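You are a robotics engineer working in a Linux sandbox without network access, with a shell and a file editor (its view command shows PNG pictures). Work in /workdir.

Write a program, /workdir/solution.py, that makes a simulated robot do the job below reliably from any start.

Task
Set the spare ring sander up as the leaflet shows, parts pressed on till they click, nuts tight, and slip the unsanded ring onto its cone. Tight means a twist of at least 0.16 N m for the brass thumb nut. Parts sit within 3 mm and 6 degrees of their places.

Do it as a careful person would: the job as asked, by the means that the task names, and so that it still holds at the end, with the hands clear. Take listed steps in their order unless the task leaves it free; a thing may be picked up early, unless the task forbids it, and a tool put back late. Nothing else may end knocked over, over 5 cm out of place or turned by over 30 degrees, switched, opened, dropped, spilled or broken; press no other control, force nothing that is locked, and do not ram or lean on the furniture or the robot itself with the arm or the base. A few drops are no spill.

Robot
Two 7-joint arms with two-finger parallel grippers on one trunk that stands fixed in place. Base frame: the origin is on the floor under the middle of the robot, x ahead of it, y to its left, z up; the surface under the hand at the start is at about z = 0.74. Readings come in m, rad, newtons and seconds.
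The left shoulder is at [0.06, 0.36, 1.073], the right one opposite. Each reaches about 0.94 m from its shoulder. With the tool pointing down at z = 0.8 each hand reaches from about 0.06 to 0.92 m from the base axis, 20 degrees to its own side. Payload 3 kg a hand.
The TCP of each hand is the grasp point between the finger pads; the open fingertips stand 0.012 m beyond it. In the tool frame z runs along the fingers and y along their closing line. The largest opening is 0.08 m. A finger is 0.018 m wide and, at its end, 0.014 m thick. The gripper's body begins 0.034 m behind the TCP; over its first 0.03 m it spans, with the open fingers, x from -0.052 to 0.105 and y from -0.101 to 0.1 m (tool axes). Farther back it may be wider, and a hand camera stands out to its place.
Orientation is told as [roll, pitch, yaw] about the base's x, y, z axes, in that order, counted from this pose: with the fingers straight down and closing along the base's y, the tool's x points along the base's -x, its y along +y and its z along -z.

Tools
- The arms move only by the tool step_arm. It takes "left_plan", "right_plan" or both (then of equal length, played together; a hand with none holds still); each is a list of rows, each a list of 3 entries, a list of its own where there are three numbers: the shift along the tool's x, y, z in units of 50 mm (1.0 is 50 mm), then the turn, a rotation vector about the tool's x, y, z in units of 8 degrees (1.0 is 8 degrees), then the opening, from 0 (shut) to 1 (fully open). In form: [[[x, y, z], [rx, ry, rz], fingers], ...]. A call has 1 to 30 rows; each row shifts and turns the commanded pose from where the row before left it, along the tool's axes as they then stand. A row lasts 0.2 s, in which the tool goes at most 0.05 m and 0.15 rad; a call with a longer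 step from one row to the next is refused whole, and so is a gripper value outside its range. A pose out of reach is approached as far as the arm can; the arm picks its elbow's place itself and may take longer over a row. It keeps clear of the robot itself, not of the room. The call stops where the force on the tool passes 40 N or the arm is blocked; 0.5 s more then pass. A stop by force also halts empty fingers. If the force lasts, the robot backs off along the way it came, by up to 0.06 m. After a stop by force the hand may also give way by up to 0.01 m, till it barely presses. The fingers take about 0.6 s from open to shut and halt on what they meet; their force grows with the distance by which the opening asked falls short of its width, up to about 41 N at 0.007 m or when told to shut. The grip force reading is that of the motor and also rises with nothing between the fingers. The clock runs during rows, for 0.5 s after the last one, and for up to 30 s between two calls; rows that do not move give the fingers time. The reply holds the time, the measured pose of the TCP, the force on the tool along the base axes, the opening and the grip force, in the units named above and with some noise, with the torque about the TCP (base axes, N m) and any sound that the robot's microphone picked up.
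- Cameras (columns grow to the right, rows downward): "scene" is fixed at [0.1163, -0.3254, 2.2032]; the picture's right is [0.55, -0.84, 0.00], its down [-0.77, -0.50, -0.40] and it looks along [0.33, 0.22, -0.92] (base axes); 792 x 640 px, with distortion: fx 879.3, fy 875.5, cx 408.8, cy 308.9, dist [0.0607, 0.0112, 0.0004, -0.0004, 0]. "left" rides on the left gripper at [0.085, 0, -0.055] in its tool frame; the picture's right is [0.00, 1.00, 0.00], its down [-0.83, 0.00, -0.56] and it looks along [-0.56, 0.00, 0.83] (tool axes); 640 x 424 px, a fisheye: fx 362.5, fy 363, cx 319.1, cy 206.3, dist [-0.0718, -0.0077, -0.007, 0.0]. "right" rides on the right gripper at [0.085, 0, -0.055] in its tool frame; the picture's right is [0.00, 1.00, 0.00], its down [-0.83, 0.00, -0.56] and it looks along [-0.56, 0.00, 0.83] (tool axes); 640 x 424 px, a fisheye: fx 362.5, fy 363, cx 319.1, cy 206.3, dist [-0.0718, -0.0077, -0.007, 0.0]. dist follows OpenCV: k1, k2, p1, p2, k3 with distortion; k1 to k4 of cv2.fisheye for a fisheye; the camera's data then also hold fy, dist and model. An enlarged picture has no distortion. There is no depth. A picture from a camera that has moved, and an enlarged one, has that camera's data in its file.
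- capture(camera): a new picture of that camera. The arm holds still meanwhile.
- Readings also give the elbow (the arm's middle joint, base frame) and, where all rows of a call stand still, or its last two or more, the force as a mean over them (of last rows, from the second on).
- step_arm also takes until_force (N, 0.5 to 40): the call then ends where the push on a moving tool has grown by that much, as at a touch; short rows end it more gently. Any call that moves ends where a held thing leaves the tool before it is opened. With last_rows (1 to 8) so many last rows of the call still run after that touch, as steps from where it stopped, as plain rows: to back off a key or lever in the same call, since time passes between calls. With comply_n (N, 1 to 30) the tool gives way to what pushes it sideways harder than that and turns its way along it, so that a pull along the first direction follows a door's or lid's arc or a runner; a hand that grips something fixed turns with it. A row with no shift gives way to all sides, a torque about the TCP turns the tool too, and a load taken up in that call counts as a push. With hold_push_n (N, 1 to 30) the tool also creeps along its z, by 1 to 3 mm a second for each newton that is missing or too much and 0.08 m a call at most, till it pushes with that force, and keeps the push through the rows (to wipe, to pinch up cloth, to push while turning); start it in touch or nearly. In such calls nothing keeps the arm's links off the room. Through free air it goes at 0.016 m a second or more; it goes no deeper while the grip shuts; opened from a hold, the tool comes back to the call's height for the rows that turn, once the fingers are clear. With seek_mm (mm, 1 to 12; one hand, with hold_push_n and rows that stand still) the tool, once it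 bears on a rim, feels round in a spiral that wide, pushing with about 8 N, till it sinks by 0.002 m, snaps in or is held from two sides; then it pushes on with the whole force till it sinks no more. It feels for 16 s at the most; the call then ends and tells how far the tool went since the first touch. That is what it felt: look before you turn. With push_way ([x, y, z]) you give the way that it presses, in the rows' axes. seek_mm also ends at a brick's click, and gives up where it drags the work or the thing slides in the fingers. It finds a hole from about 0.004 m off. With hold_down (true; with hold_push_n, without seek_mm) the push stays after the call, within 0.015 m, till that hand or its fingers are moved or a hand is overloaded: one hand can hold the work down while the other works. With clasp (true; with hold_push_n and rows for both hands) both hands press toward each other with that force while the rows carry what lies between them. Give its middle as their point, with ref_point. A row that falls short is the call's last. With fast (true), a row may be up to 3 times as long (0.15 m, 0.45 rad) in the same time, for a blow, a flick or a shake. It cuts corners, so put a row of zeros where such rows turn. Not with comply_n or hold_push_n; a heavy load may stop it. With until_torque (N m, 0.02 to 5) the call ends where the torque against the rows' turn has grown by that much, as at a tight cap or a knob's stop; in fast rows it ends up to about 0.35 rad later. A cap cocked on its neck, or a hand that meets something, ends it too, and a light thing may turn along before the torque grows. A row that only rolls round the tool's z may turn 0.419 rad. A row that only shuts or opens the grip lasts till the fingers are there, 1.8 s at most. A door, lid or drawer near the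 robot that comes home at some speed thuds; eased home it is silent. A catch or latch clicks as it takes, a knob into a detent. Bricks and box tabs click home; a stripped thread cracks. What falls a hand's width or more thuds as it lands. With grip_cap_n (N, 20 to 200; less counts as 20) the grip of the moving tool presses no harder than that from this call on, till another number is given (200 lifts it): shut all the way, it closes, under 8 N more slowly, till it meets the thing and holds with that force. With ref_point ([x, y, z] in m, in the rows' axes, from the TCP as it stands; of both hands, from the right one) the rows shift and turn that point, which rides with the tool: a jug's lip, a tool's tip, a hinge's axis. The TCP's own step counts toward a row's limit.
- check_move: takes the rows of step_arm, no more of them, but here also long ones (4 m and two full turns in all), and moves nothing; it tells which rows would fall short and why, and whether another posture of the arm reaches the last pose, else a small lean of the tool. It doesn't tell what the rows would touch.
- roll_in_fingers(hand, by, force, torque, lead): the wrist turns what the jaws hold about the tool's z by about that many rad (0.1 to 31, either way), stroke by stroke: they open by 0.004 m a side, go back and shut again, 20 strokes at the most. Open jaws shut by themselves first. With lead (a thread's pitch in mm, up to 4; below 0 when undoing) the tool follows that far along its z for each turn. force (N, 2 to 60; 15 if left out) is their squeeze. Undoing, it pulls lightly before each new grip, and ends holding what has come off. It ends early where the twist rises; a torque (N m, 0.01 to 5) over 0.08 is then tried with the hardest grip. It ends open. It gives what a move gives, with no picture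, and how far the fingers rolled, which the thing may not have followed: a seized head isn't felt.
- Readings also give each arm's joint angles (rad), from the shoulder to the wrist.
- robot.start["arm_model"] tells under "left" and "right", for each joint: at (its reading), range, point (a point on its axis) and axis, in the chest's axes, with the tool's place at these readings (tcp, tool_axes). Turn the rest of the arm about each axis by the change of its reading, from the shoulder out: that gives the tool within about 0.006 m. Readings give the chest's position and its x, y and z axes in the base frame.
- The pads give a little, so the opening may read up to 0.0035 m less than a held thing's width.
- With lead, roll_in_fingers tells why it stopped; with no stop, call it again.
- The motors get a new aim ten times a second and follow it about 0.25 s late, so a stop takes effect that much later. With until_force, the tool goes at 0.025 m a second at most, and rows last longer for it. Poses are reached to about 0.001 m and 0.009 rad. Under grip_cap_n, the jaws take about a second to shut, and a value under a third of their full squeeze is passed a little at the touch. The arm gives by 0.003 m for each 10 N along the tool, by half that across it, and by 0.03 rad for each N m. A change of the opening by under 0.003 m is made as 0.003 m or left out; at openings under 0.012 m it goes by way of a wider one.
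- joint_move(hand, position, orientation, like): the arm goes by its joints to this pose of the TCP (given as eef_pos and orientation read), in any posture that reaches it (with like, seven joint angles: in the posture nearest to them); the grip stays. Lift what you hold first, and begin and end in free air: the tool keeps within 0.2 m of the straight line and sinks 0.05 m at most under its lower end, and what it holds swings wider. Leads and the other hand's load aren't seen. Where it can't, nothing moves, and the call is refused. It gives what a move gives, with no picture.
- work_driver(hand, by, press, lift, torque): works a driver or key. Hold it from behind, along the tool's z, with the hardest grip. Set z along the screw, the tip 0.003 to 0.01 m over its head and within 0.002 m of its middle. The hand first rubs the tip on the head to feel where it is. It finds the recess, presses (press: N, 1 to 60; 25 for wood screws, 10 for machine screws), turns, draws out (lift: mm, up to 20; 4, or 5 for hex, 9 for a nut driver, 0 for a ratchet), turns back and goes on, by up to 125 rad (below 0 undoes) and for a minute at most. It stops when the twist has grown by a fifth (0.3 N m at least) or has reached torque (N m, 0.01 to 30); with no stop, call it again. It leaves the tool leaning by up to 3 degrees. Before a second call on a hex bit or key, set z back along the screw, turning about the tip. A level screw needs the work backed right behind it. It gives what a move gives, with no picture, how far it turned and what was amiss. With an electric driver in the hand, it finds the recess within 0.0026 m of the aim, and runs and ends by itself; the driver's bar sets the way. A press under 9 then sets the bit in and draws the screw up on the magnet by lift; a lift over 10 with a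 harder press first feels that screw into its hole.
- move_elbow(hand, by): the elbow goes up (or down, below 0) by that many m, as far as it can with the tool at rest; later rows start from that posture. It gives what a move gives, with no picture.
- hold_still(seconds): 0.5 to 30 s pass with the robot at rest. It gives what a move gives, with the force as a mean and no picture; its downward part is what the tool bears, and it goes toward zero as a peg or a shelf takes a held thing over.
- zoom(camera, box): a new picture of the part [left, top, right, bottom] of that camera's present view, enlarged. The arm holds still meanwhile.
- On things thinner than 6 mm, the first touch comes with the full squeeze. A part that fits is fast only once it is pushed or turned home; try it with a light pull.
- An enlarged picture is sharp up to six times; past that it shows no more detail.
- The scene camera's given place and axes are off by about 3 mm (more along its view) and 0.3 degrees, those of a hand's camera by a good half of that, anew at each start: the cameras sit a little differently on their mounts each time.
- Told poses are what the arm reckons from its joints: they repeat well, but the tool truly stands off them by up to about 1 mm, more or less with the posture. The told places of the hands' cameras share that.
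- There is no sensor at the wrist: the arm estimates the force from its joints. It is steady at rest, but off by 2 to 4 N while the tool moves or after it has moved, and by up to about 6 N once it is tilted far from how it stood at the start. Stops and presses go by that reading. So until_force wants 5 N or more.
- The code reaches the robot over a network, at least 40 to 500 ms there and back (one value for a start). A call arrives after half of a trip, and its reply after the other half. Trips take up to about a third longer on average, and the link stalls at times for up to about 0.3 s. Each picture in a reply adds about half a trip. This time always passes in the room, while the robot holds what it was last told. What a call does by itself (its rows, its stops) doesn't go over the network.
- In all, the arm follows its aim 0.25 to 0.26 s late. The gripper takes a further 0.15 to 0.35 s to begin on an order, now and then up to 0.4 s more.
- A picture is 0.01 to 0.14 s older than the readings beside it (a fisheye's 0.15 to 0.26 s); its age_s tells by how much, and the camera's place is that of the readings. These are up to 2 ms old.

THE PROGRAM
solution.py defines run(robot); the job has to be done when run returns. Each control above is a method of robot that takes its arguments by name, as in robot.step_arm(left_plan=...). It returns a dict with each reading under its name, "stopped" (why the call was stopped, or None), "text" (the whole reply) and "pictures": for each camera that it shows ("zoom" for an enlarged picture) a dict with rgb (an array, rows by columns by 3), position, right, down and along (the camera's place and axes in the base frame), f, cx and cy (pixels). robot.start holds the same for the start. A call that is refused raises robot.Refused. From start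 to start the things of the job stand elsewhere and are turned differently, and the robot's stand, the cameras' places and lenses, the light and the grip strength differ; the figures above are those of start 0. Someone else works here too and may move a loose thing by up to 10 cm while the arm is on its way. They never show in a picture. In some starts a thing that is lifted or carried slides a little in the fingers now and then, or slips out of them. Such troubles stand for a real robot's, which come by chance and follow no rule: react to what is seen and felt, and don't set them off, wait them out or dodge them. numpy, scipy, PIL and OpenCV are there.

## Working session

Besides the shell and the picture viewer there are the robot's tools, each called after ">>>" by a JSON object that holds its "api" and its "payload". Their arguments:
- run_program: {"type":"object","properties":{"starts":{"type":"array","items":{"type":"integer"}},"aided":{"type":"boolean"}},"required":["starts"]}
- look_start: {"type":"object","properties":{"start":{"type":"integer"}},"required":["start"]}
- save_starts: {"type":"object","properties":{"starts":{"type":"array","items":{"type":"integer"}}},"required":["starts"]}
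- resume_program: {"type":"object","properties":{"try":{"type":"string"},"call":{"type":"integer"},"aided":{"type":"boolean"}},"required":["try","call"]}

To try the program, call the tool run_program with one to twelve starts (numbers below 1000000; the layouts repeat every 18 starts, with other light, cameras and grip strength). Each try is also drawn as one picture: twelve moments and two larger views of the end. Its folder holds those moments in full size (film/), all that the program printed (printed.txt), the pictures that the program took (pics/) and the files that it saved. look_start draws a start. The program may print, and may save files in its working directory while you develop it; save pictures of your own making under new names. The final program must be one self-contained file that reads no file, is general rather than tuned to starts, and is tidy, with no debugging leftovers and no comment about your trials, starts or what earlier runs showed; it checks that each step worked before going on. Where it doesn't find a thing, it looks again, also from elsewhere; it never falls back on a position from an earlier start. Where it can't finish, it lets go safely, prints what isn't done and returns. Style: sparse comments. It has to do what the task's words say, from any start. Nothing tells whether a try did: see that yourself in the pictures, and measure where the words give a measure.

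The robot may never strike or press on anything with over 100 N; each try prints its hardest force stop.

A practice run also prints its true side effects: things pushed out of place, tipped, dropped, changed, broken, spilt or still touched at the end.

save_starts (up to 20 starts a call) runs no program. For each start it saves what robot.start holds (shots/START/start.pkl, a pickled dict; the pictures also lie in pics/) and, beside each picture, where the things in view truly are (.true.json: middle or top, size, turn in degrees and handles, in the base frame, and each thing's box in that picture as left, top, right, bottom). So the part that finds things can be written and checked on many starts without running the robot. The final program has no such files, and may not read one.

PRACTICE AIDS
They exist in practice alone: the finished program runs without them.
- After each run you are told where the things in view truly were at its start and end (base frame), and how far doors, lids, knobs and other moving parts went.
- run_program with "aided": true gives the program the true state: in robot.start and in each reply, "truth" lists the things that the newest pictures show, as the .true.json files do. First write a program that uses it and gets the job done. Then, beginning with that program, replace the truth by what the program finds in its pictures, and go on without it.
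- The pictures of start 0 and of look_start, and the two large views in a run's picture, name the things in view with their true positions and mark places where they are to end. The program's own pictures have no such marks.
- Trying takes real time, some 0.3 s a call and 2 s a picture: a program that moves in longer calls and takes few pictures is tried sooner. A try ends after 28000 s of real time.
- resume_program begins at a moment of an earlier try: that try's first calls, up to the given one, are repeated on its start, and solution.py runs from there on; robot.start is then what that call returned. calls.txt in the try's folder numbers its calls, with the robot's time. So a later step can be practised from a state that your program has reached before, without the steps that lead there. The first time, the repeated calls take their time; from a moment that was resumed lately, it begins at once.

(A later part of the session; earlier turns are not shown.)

View /tmp/m1.png

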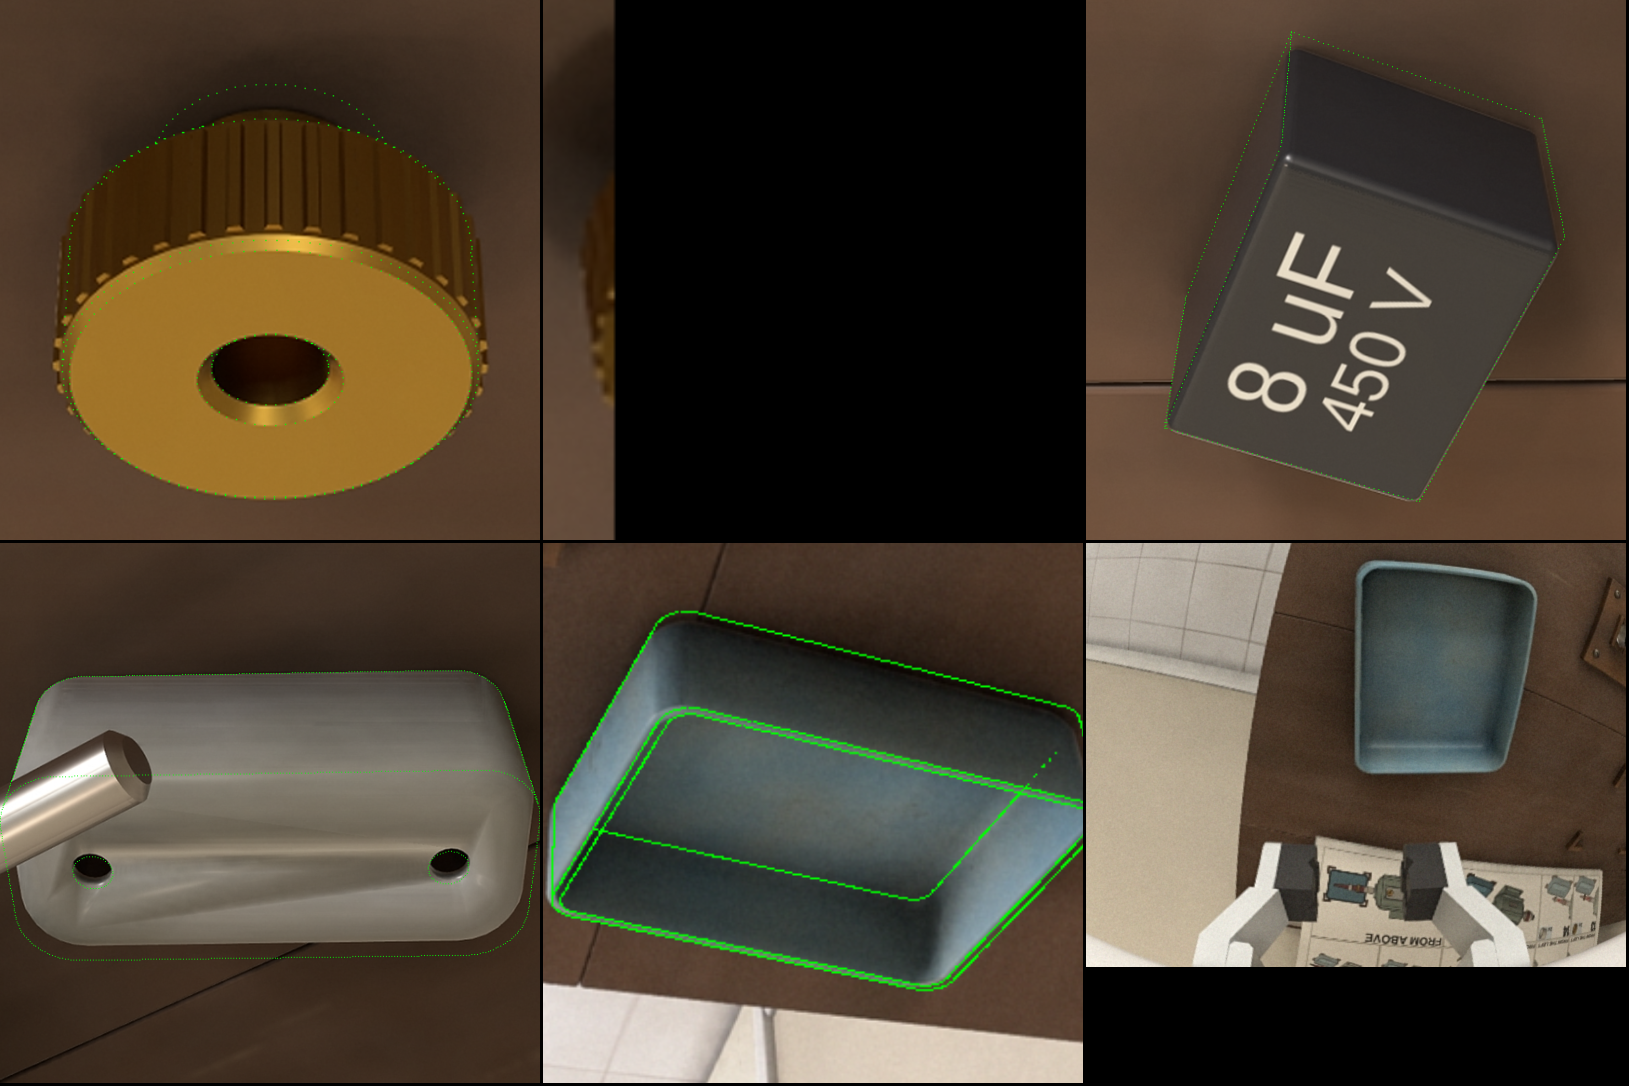

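View /tmp/m.png

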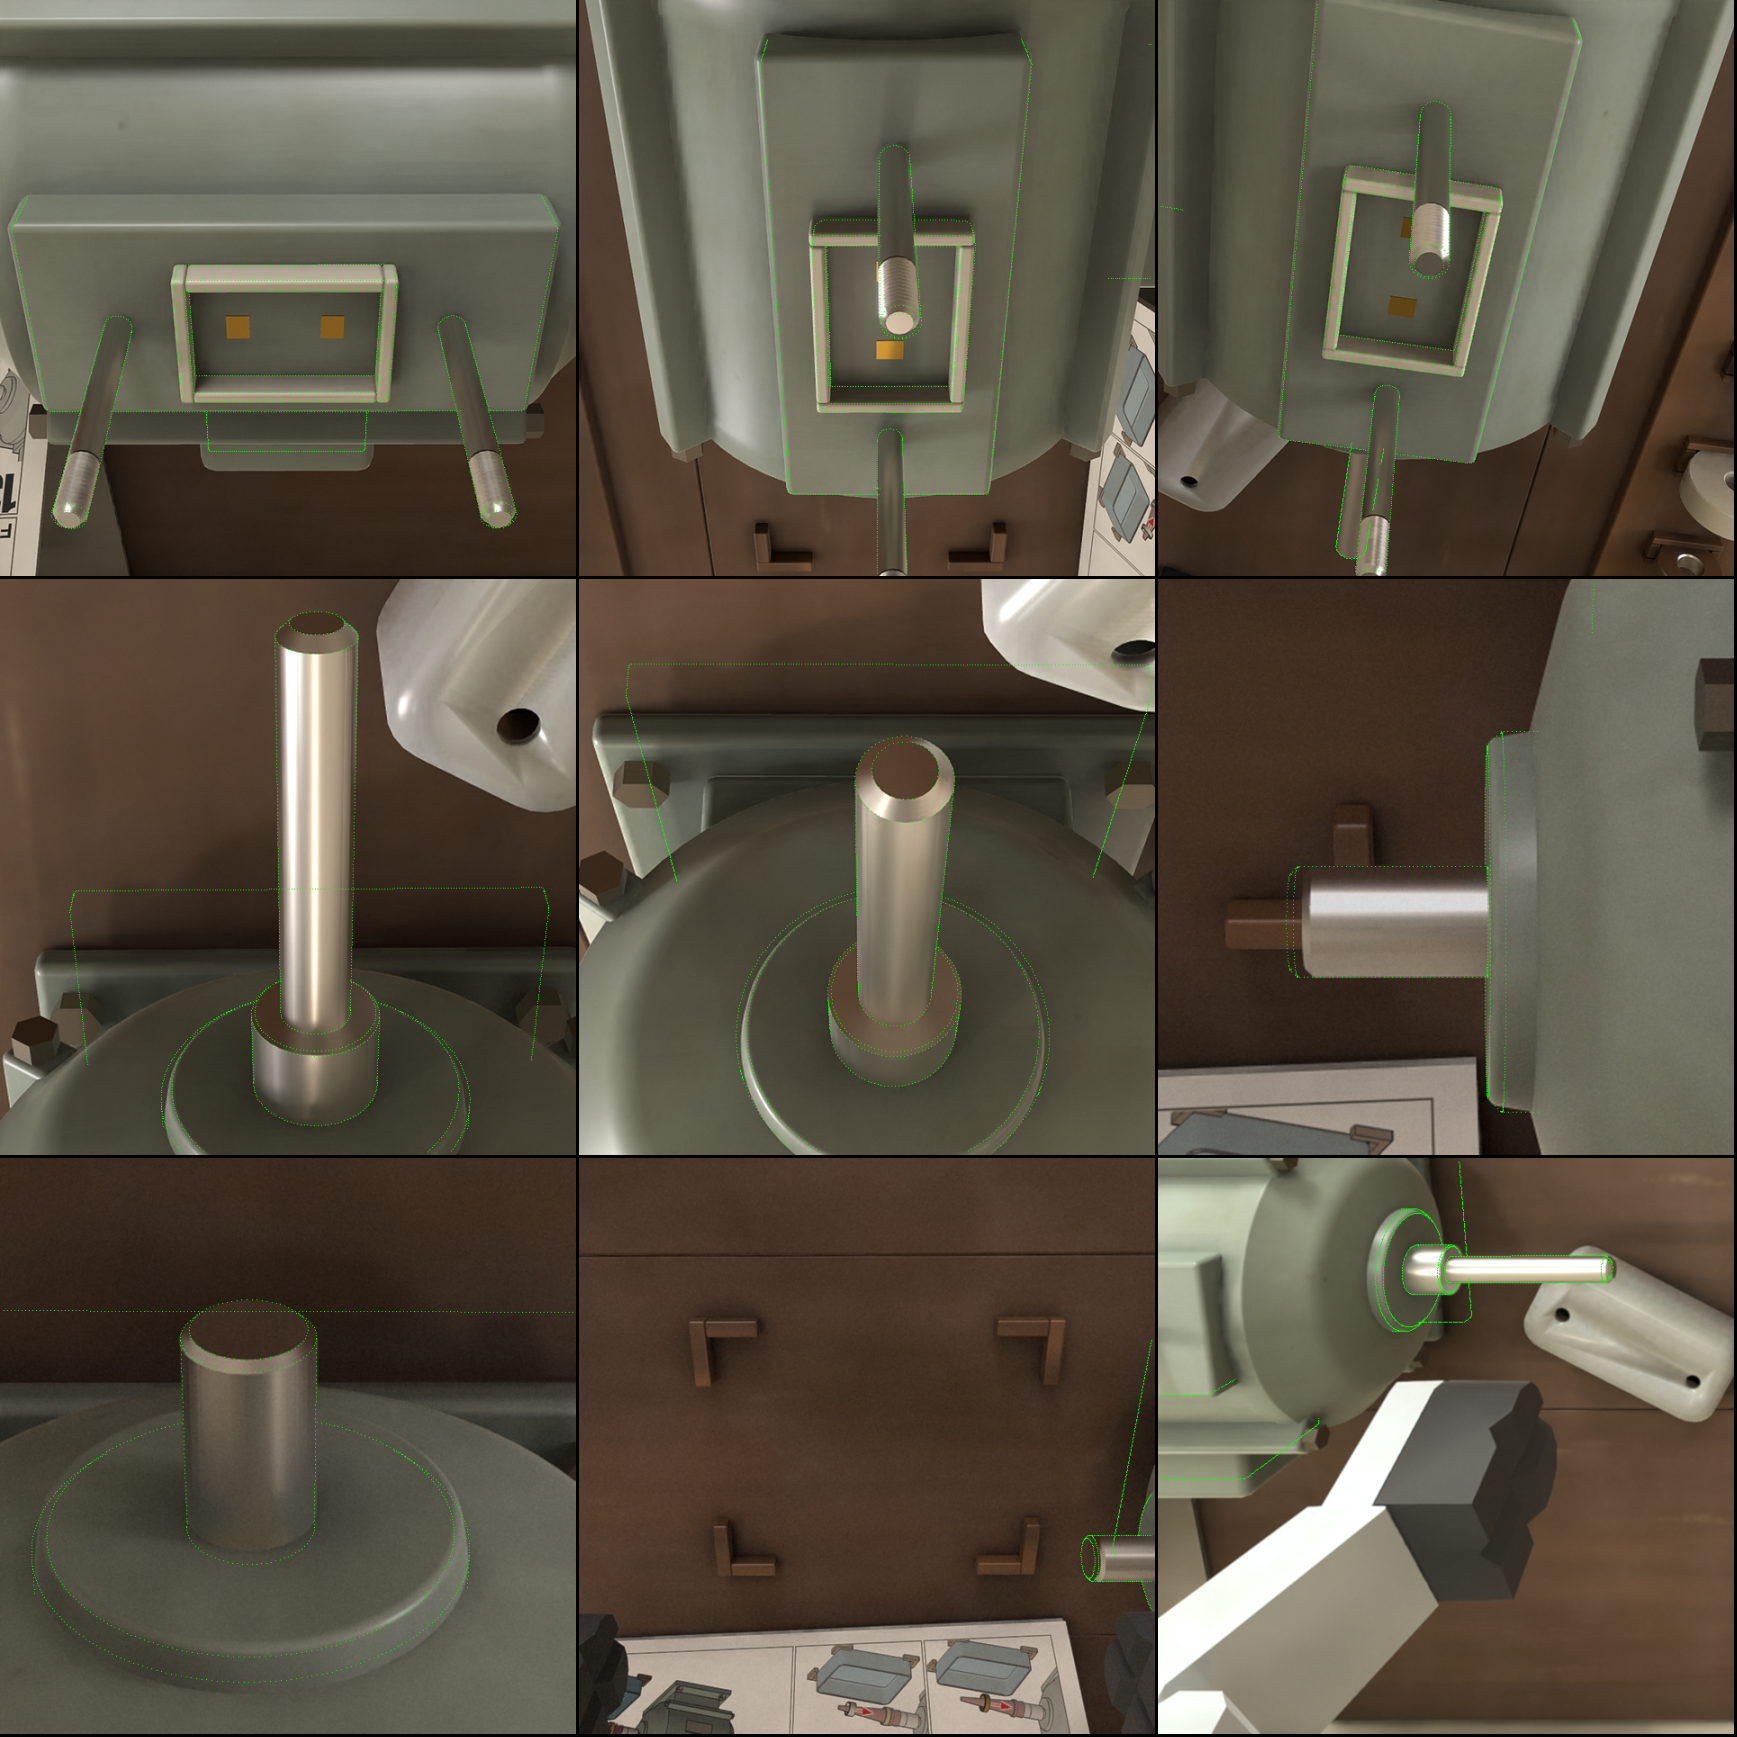

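```bash
cd /workdir && ls && ls src dev runs
```

```text
dev
pics
runs
shots
solution.py
src
start0
dev:
e1.py
e2.py
e3.py
e4.py
e5.py
e6.py
e7.py
e8.py
lib0.py
meas.py
mont.py
pp.sh
sol.py
t1.py
t2.py
t3.py
t4.py
t5.py
t6.py
t7.py
tool.py

runs:
002_start15
003_start0
004_start0
005_start0
006_start0
007_start15
007_start5
007_start7
008_start11
008_start5
008_start7
009_start11
009_start5
009_start7
010_start18
010_start19
010_start20
010_start21
010_start22
010_start23
010_start24
010_start25
010_start26
010_start27
010_start28
010_start29

src:
a_core.py
b_models.py
c_vision.py
```

```bash
cd /workdir && cat src/a_core.py src/b_models.py src/c_vision.py && cat dev/tool.py
```

```text
"""Sets the spare ring sander up as its leaflet shows and slips the unsanded ring onto the cone."""
import cv2
import numpy as np
from scipy.spatial.transform import Rotation

MM = 0.001
DEG = np.pi / 180
X, Y, Z = np.eye(3)
DOWN = np.diag([-1.0, 1.0, -1.0])
RANDOM = np.random.default_rng(0)


# ---------------------------------------------------------------- poses

def turn(vector):
    return Rotation.from_rotvec(np.array(vector, float)).as_matrix()


def turn_of(matrix):
    return Rotation.from_matrix(np.array(matrix[..., :3, :3])).as_rotvec()


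def pose(point=(0, 0, 0), axes=np.eye(3)):
    point, axes = np.asarray(point, float), np.asarray(axes, float)
    out = np.zeros(np.broadcast_shapes(point.shape[:-1], axes.shape[:-2]) + (4, 4))
    out[..., :3, :3], out[..., :3, 3], out[..., 3, 3] = axes, point, 1
    return out


def shifted(frame, by):
    return pose(by) @ frame


def nudge(six):
    return pose(six[:3], turn(six[3:6]))


def apply(frame, points):
    return points @ np.swapaxes(frame[..., :3, :3], -1, -2) + frame[..., None, :3, 3]


def unit(vector):
    return vector / (np.linalg.norm(vector, axis=-1, keepdims=True) + 1e-12)


def swing(start, end):
    """The shortest rotation vector that takes one direction to another."""
    axis = np.cross(start, end)
    return unit(axis) * np.arctan2(np.linalg.norm(axis, axis=-1), (start * end).sum(-1))[..., None]


inverse = np.linalg.inv
length = np.linalg.norm


# ---------------------------------------------------------------- shapes

class Shape:
    """A profile of (radius, height) corners, anticlockwise, swept round a core rectangle; all in mm.

    With no core it is a turned part. A corner's third number rounds it or, below 0, bevels it."""

    def __init__(self, corners, core=(0, 0), at=(0, 0, 0), axes=np.eye(3), seen=True):
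        profile, self.sharp = [], []
        for k, (*corner, ease) in enumerate((*corner, 0)[:3] for corner in corners):
            back, on = (unit(np.subtract(corners[j][:2], corner)) for j in (k - 1, (k + 1) % len(corners)))
            for angle in np.linspace(0, np.pi / 2, 5 if ease > 0 else 2 if ease else 1):
                profile.append(corner + abs(ease) * (back * (1 - np.sin(angle)) + on * (1 - np.cos(angle))))
                self.sharp.append(ease <= 0)
        self.profile, self.core = np.array(profile) * MM, np.array(core) * MM
        self.frame, self.seen = pose(np.array(at) * MM, axes), seen
        self.inner = self.profile[:, 0] <= -self.core.min()
        radius, (low, high) = self.profile[:, 0].max(), np.sort(self.profile[:, 1])[[0, -1]]
        self.middle = apply(self.frame, np.array([[0, 0, (low + high) / 2]]))[0]
        self.size = np.hypot(length(self.core) + radius, (high - low) / 2)

    def distance(self, points):
        local = (points - self.frame[:3, 3]) @ self.frame[:3, :3]
        off = np.abs(local[..., :2]) - self.core
        radius = np.hypot(*np.moveaxis(np.maximum(off, 0), -1, 0)) + np.minimum(off.max(-1), 0)
        height = local[..., 2]
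        nearest, inside = np.full(height.shape, np.inf), np.zeros(height.shape, bool)
        for k, (r, h) in enumerate(self.profile):
            if self.inner[k] and self.inner[k - 1]:
                continue
            dr, dh = self.profile[k - 1] - (r, h)
            a, b = radius - r, height - h
            along = np.clip((a * dr + b * dh) / (dr * dr + dh * dh), 0, 1)
            nearest = np.minimum(nearest, (a - along * dr) ** 2 + (b - along * dh) ** 2)
            if dh:
                inside ^= ((b >= 0) != (b >= dh)) & (a < b * dr / dh)
        return np.where(inside, -1, 1) * np.sqrt(nearest)

    def outline(self, radius, step):
        """Points of the core's rim and their outward normals, about `step` apart at that radius."""
        bases, normals = [], []
        corners = self.core * [(1, 1), (-1, 1), (-1, -1), (1, -1)]
        for k in range(4):
            count = int(np.ceil(max(radius, 0) * np.pi / 2 / step))
            angle = (k + (np.arange(count) + 0.5) / max(count, 1)) * np.pi / 2
            side = corners[(k + 1) % 4] - corners[k]
            share = (np.arange(n := int(np.ceil(length(side) / step))) + 0.5) / max(n, 1)
            angle = np.r_[angle, np.full(n, (k + 1) * np.pi / 2)]
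            bases.append(corners[k] + np.r_[np.zeros(count), share][:, None] * side)
            normals.append(np.c_[np.cos(angle), np.sin(angle)])
        return np.vstack(bases), np.vstack(normals)

    def skin(self, step):
        points = []
        for k in range(len(self.profile)):
            if not (self.inner[k] and self.inner[k - 1]):
                count = int(np.ceil(length(self.profile[k] - self.profile[k - 1]) / step))
                for radius, height in np.linspace(self.profile[k], self.profile[k - 1], count, endpoint=False):
                    if radius >= 0 and radius + self.core.max() > 0:
                        bases, normals = self.outline(radius, step)
                        points.append(np.c_[bases + radius * normals, np.full(len(bases), height)])
        return apply(self.frame, np.vstack(points))

    def edges(self, eye, step):
        """Points and tangents of the creases, and of the contours seen from `eye`."""
        eye = (eye - self.frame[:3, 3]) @ self.frame[:3, :3]

        def facing(k, bases, normals):
            (r0, h0), (r1, h1) = self.profile[k - 1], self.profile[k % len(self.profile)]
            return (h1 - h0) * ((normals * (bases - eye[:2])).sum(1) + r0) - (r1 - r0) * (h0 - eye[2])

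        found = []
        fine_bases, fine_normals = self.outline(0.02, 0.0012)
        for k in np.flatnonzero(~self.inner):
            (r0, h0), (r1, h1) = self.profile[k - 1], self.profile[k]
            bases, normals = self.outline(r1, step)
            keep = self.sharp[k] | (facing(k, bases, normals) * facing(k + 1, bases, normals) < 0)
            level = np.ones(keep.sum())
            found.append((np.c_[(bases + r1 * normals)[keep], h1 * level],
                          np.c_[normals[keep, ::-1] * (-1, 1), 0 * level]))
            if not self.inner[k - 1]:
                side = facing(k, fine_bases, fine_normals)
                for i in np.flatnonzero(side * np.roll(side, 1) < 0):
                    share = side[i] / (side[i] - side[i - 1])
                    normal = unit(fine_normals[i] + share * (fine_normals[i - 1] - fine_normals[i]))
                    found.append(line(np.r_[fine_bases[i] + r0 * normal, h0],
                                      np.r_[fine_bases[i] + r1 * normal, h1], step))
        points, tangents = (np.vstack(each) for each in zip(*found))
        return apply(self.frame, points), tangents @ self.frame[:3, :3].T


class Lines:
    """Straight edges (mm) of something whose body is not modelled."""
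    seen, size, middle = True, 0, np.full(3, np.inf)

    def __init__(self, ends):
        self.ends = np.array(ends, float) * MM

    def edges(self, eye, step):
        return tuple(np.vstack(each) for each in zip(*(line(*ends, step) for ends in self.ends)))


def line(start, end, step):
    count = int(round(length(end - start) / step))
    share = (np.arange(count)[:, None] + 0.5) / max(count, 1)
    return start + share * (end - start), np.tile(unit(end - start), (count, 1))


def block(low, high, corner=0.0, top=0.0, bottom=0.0, **more):
    x, y, z = np.subtract(high, low) / 2
    return Shape([(-x - y, -z), (corner, -z, bottom), (corner, z, top), (-x - y, z)],
                 (x - corner, y - corner), np.add(low, high) / 2, **more)


def distance(shapes, frame, points, within=0.03):
    """Distance of points from shapes that stand at `frame`; beyond `within` it is not worked out."""
    local = (points - frame[:3, 3]) @ frame[:3, :3]
    out = np.full(points.shape[:-1], within)
    for shape in shapes:
        near = ((local - shape.middle) ** 2).sum(-1) < (shape.size + within) ** 2
        if near.any():
            out[near] = np.minimum(out[near], shape.distance(local[near]))
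    return out

ALONG_Y = turn(-X * np.pi / 2)


# ---------------------------------------------------------------- pictures

CAMERA = pose((0.085, 0, -0.055), np.c_[Y, (-0.8267, 0, -0.5627), (-0.5627, 0, 0.8267)])
RAY_STEPS = np.geomspace(0.0006, 0.2, 34)


class Picture:
    def __init__(self, data):
        self.rgb = np.asarray(data['rgb'], np.float32)
        self.told = pose(data['position'], Rotation.from_matrix(
            np.c_[data['right'], data['down'], data['along']]).as_matrix())
        self.focal = np.array([data['f'], data.get('fy', data['f'])])
        self.centre = np.array([data['cx'], data['cy']])
        self.fisheye = data['dist'] if data.get('model') == 'fisheye' else None
        self.frame = self.told
        self.hiders = []

    def project(self, points):
        """Pixels of points given in the camera's axes."""
        flat, depth = points[..., :2], points[..., 2:]
        if self.fisheye is None:
            return flat / np.maximum(depth, 1e-4) * self.focal + self.centre
        angle = np.arctan2(length(flat, axis=-1, keepdims=True), depth)
        angle = np.minimum(angle, 1.2)
        bent = angle * (1 + sum(k * angle ** (2 * i + 2) for i, k in enumerate(self.fisheye)))
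        return unit(flat) * bent * self.focal + self.centre

    def pixels(self, points):
        return self.project(apply(inverse(self.frame), points))

    def holds(self, pixels, margin=3):
        return ((pixels > margin) & (pixels < np.array(self.rgb.shape[1::-1]) - 1 - margin)).all(-1)

    def colours(self, pixels, image=None):
        pixels = pixels.astype(np.float32)
        return cv2.remap(self.rgb if image is None else image, pixels[..., 0], pixels[..., 1],
                         cv2.INTER_LINEAR, borderMode=cv2.BORDER_REPLICATE)


def in_view(points, eye, solids, margin):
    """Which points no solid hides from `eye`."""
    rays = points[:, None] + unit(eye - points)[:, None] * RAY_STEPS[:, None]
    before = RAY_STEPS < length(eye - points, axis=1)[:, None]
    clear = np.ones(len(points), bool)
    for shapes, frame in solids:
        blocked = distance(shapes, frame, rays, 0.002) < np.minimum(margin, 0.1 * RAY_STEPS - 0.0002)
        clear &= ~(blocked & before).any(1)
    return clear


class Sight:
    """A solid in a picture; `place` gives its frame and the camera's from the unknowns of a fit."""

    def __init__(self, picture, shapes, place, hiders=(), step=1.5 * MM):
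        self.picture, self.shapes, self.place, self.step = picture, shapes, place, step
        self.hiders = [*hiders, *picture.hiders]

    def edges(self, frame, camera):
        eye = (inverse(frame) @ camera)[:3, 3]
        found = [shape.edges(eye, self.step) for shape in self.shapes if shape.seen]
        points, tangents = (np.vstack(each) for each in zip(*found))
        keep = self.picture.holds(self.picture.project(apply(inverse(camera) @ frame, points)))
        keep[keep] = in_view(points[keep], eye, [(self.shapes, np.eye(4))], -0.00015)
        keep[keep] = in_view(apply(frame, points[keep]), camera[:3, 3], self.hiders, 0.001)
        self.keep = keep  #DEV
        return points[keep], tangents[keep]

    def measure(self, unknowns, spread):
        """For each edge point: its motion per unknown, and the offsets (m) and strengths of edges near it."""
        def pixels(points, values):
            frame, camera = self.place(values)
            return self.picture.project(apply(inverse(camera) @ frame, points))

        frame, camera = self.place(unknowns)
        points, tangents = self.edges(frame, camera)
        if not len(points):
            return np.zeros((0, len(unknowns))), np.zeros((0, 6)), np.zeros((0, 6)), np.zeros(0)
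        at = pixels(points, unknowns)
        along = unit(pixels(points + 1e-4 * tangents, unknowns) - at)
        across = along[:, ::-1] * (1, -1)
        pixel = length(apply(frame, points) - camera[:3, 3], axis=1) / self.picture.focal[0]
        motion = np.zeros((len(points), len(unknowns)))
        for k in np.flatnonzero(spread):
            moved = pixels(points, unknowns + 1e-5 * (np.arange(len(unknowns)) == k)) - at
            motion[:, k] = (moved * across).sum(1) * pixel / 1e-5
        reach = int(np.clip(2.5 * np.median(length(motion * spread, axis=1) / pixel), 12, 200))
        steps = np.arange(-reach, reach + 1)
        strips = sum(self.picture.colours((at + side * along)[:, None] + steps[:, None] * across[:, None])
                     for side in (-3, -1.5, 0, 1.5, 3)) / 5
        strips = cv2.GaussianBlur(np.sqrt(strips + 8) * 16, (7, 1), 1.0)
        change = (strips[:, 2:] - strips[:, :-2]) / 2
        grey = change.mean(2)
        slope = np.sqrt(grey ** 2 + 3 * ((change - grey[..., None]) ** 2).sum(2))
        before, here, after = slope[:, :-2], slope[:, 1:-1], slope[:, 2:]
        peaks = np.where((here > before) & (here >= after), here ** 2 / (here ** 2 + 4), 0)
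        offsets = steps[2:-2] + 0.5 * (after - before) / np.maximum(2 * here - before - after, 1e-6)
        best = np.argsort(-peaks * (1 - 0.3 * np.abs(steps[2:-2]) / reach), axis=1)[:, :6]
        offsets, peaks = (np.take_along_axis(each, best, 1) for each in (offsets, peaks))
        return motion, np.clip(offsets, -reach, reach) * pixel[:, None], peaks, pixel


def fit(sights, sigma, rounds=3):
    """The unknowns that lay the solids' edges on those of the pictures, and the share of edges met."""
    sigma = np.array(sigma, float)
    free = sigma > 0
    unknowns, spread = np.zeros(len(sigma)), sigma
    for stage in range(rounds + 2):
        motion, offsets, strengths, pixel = (
            np.concatenate(each) for each in zip(*(sight.measure(unknowns, spread) for sight in sights)))
        if len(motion) < 12:
            return unknowns, 0.0
        wander = np.median(length(motion * spread, axis=1))
        step = np.zeros(len(sigma))
        if stage < rounds:
            some = np.linspace(0, len(motion) - 1, min(len(motion), 250)).astype(int)
            for narrow in (1, 0.4):
                slack = np.maximum(0.2 * wander * narrow, pixel[some])[:, None]
                trials = step + np.r_[np.zeros((1, len(sigma))), RANDOM.normal(size=(900, len(sigma)))] * spread * narrow
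                miss = ((trials @ motion[some].T)[..., None] - offsets[some]).astype(np.float32) / slack
                met = (strengths[some] / (1 + miss * miss)).max(2).mean(1)
                odd = (((unknowns + trials)[:, free] / sigma[free]) ** 2).sum(1)
                step = trials[np.argmax(met - 0.004 * odd)]
        slack = np.maximum(0.12 * MM, 1.2 * pixel)
        for loose in np.geomspace(max(1, 0.2 * wander / np.median(slack)), 1, 5):
            miss = offsets - (motion @ step)[:, None]
            trust = strengths / (1 + (miss / (loose * slack[:, None])) ** 2) ** 2
            pick = trust.argmax(1)[:, None]
            miss, trust = (np.take_along_axis(each, pick, 1)[:, 0] for each in (miss, trust))
            weight = trust / (loose * slack) ** 2 * min(1, 40 * len(sights) / len(miss))
            rows = motion[:, free]
            step[free] += np.linalg.solve(rows.T * weight @ rows + np.diag(sigma[free] ** -2.0),
                                          rows.T @ (weight * miss) - (unknowns + step)[free] / sigma[free] ** 2)
        unknowns, spread = unknowns + step, spread * 0.4
    miss = (offsets - (motion @ step)[:, None]) / np.maximum(0.35 * MM, 1.5 * pixel)[:, None]
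    return unknowns, float((strengths * (np.abs(miss) < 1)).max(1).mean())


def locate(pictures, shapes, frame, sigma, axes=np.eye(3), hiders=(), step=1.5 * MM, rounds=3):
    """Fits a solid near `frame`; sigma gives its freedom in mm and degrees along and about `axes`."""
    about = pose(frame[:3, 3], axes)
    rest = inverse(about) @ frame

    def sight(picture):
        return Sight(picture, shapes, lambda six: (about @ nudge(six) @ rest, picture.frame), hiders, step)

    six, share = fit([sight(picture) for picture in pictures], np.array(sigma) * np.repeat([MM, DEG], 3), rounds)
    return about @ nudge(six) @ rest, share
import sys, json, glob, os, time, pickle
import numpy as np, cv2
np.set_printoptions(precision=2, suppress=True, linewidth=170)
def build(parts='abcdefgh'):
    return ''.join(open(f).read() for f in sorted(glob.glob('/workdir/src/?_*.py')) if os.path.basename(f)[0] in parts)
open('/workdir/dev/sol.py','w').write(build())
sys.path.insert(0,'/workdir/dev')
from sol import *
def load(path, eye=None):
    if '*' in path: path=sorted(glob.glob(path))[0][:-4]
    d=json.load(open(path+'.json')); d['rgb']=cv2.imread(path+'.png')[:,:,::-1].copy()
    p=Picture(d); p.name=path.split('/')[-1]
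    if eye is not None: p.frame=p.told@nudge(np.array(eye))
    return p
def draw(p, solids, im=None, col=(0,255,0), step=0.0008, hide=True):
    im=np.clip(p.rgb,0,255).astype(np.uint8).copy() if im is None else im
    for sh,T in solids:
        pts,_=Sight(p,sh,None,[s for s in solids if s[0] is not sh] if hide else [],step).edges(T,p.frame)
        for u in p.pixels(apply(T,pts)): im[int(round(u[1])),int(round(u[0]))]=col
    return im
def sheet(ims, cols, out='/tmp/m.png', scale=1):
    ims=[cv2.resize(i,None,fx=scale,fy=scale,interpolation=cv2.INTER_AREA) if scale!=1 else i for i in ims]
    h=max(i.shape[0] for i in ims)+3; w=max(i.shape[1] for i in ims)+3
    W=np.zeros((h*((len(ims)+cols-1)//cols),w*cols,3),np.uint8)
    for k,i in enumerate(ims): W[k//cols*h:k//cols*h+i.shape[0],k%cols*w:k%cols*w+i.shape[1]]=i
    cv2.imwrite(out,W[:,:,::-1])
def crop(p,im,c,r,size=480):
    u=p.pixels(np.array([c]))[0]; k=r*p.focal[0]/length(c-p.frame[:3,3])
    M=np.array([[size/2/k,0,size/2-u[0]*size/2/k],[0,size/2/k,size/2-u[1]*size/2/k]])
    return cv2.warpAffine(im,M,(size,size),flags=cv2.INTER_LINEAR)
EYE4=[0.0005,-0.0023,0.0007,0.0047,-0.0014,-0.0005]
def p4(n): return load(f'/workdir/runs/004_start0/pics/{n:03d}_zoom', EYE4 if n<56 else None)
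def refine(make, dims, dsig, groups, iters=8, slacks=(0.6,0.4,0.3,0.2,0.15,0.12,0.1,0.1), step=1e-3):
    """groups: list of dict(sigma, sights=lambda dims->[Sight]); shared dims"""
    dims=np.array(dims,float); d0=dims.copy(); dsig=np.array(dsig,float); nd=len(dims)
    for g in groups:
        g['sigma']=np.array(g['sigma'],float)
        if 'x' not in g: g['x'],g['q']=fit(g['sights'](dims),g['sigma'])
    for it in range(iters):
        sl=slacks[min(it,len(slacks)-1)]*MM
        n=nd+sum(len(g['x']) for g in groups); H=np.zeros((n,n)); b=np.zeros(n); o=nd; res=[]
        for g in groups:
            m=len(g['x']); idx=np.r_[np.arange(nd),o+np.arange(m)]
            pert=[g['sights'](dims+1e-4*np.eye(nd)[k]) if dsig[k]>0 else None for k in range(nd)]
            for j,s in enumerate(g['sights'](dims)):
                J,off,st,px=s.measure(g['x'],g['sigma']*0.01)
                if len(J)==0: continue
                fr,cam=s.place(g['x']); eye=(inverse(fr)@cam)[:3,3]
                def E(shapes):
                    f=[sh.edges(eye,s.step) for sh in shapes if sh.seen]
                    return [np.vstack(e) for e in zip(*f)]
                P,Tn=E(s.shapes); pr=lambda P: s.picture.project(apply(inverse(cam)@fr,P))
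                at=pr(P[s.keep]); al=unit(pr((P+1e-4*Tn)[s.keep])-at); ac=al[:,::-1]*(1,-1)
                Jd=np.zeros((len(J),nd))
                for k in range(nd):
                    if pert[k] is None: continue
                    P2=E(pert[k][j].shapes)[0]
                    if len(P2)==len(P): Jd[:,k]=np.clip(((pr(P2[s.keep])-at)*ac).sum(1)*px/1e-4,-0.004,0.004)
                sk=np.maximum(sl,px)[:,None]
                tr=st/(1+(off/sk)**2)**2; pick=tr.argmax(1); r=off[np.arange(len(J)),pick]; w=tr.max(1)/(0.3*MM)**2
                A=np.c_[Jd,J]; H[np.ix_(idx,idx)]+=A.T*w@A; b[idx]+=A.T@(w*r); res.append((st*(np.abs(off)<np.maximum(0.2*MM,1.2*px)[:,None])).max(1))
            o+=m
        sg=np.maximum(np.r_[dsig,np.concatenate([g['sigma'] for g in groups])],1e-9); cur=np.r_[dims-d0,np.concatenate([g['x'] for g in groups])]
        d=np.linalg.solve(H+np.diag(sg**-2.),b-cur/sg**2); dims=dims+d[:nd]; o=nd
        for g in groups: g['x']=g['x']+d[o:o+len(g['x'])]; o+=len(g['x'])
    print('dims',np.round(dims,2).tolist(),'met',np.concatenate(res).mean().round(3))
    return dims
def solid_groups(make, items, sigma, hiders=()):
    gs=[]
    for ps,T in items:
        def sights(d,ps=ps,T=T):
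            ab=pose(T[:3,3]); rest=inverse(ab)@T
            return [Sight(p,make(d),(lambda x,p=p:(ab@nudge(x)@rest,p.frame)),hiders,1e-3) for p in ps]
        gs.append(dict(sigma=np.array(sigma)*np.repeat([MM,DEG],3),sights=sights,ps=ps))
    return gs
def show_groups(gs,dims,size=400,k=1.1,r=None,c=None):
    ims=[]
    for g in gs:
        for s in g['sights'](dims):
            T,cam=s.place(g['x']); p=s.picture; old=p.frame; p.frame=cam
            im=np.clip(p.rgb,0,255).astype(np.uint8).copy(); s.step=0.0006
            for u in p.pixels(apply(T,s.edges(T,cam)[0])): im[int(round(u[1])),int(round(u[0]))]=(0,255,0)
            ims.append(im if size is None else crop(p,im,T[:3,3] if c is None else apply(T,np.array([c]))[0],r or s.shapes[0].size*k,size)); p.frame=old
    return ims
```

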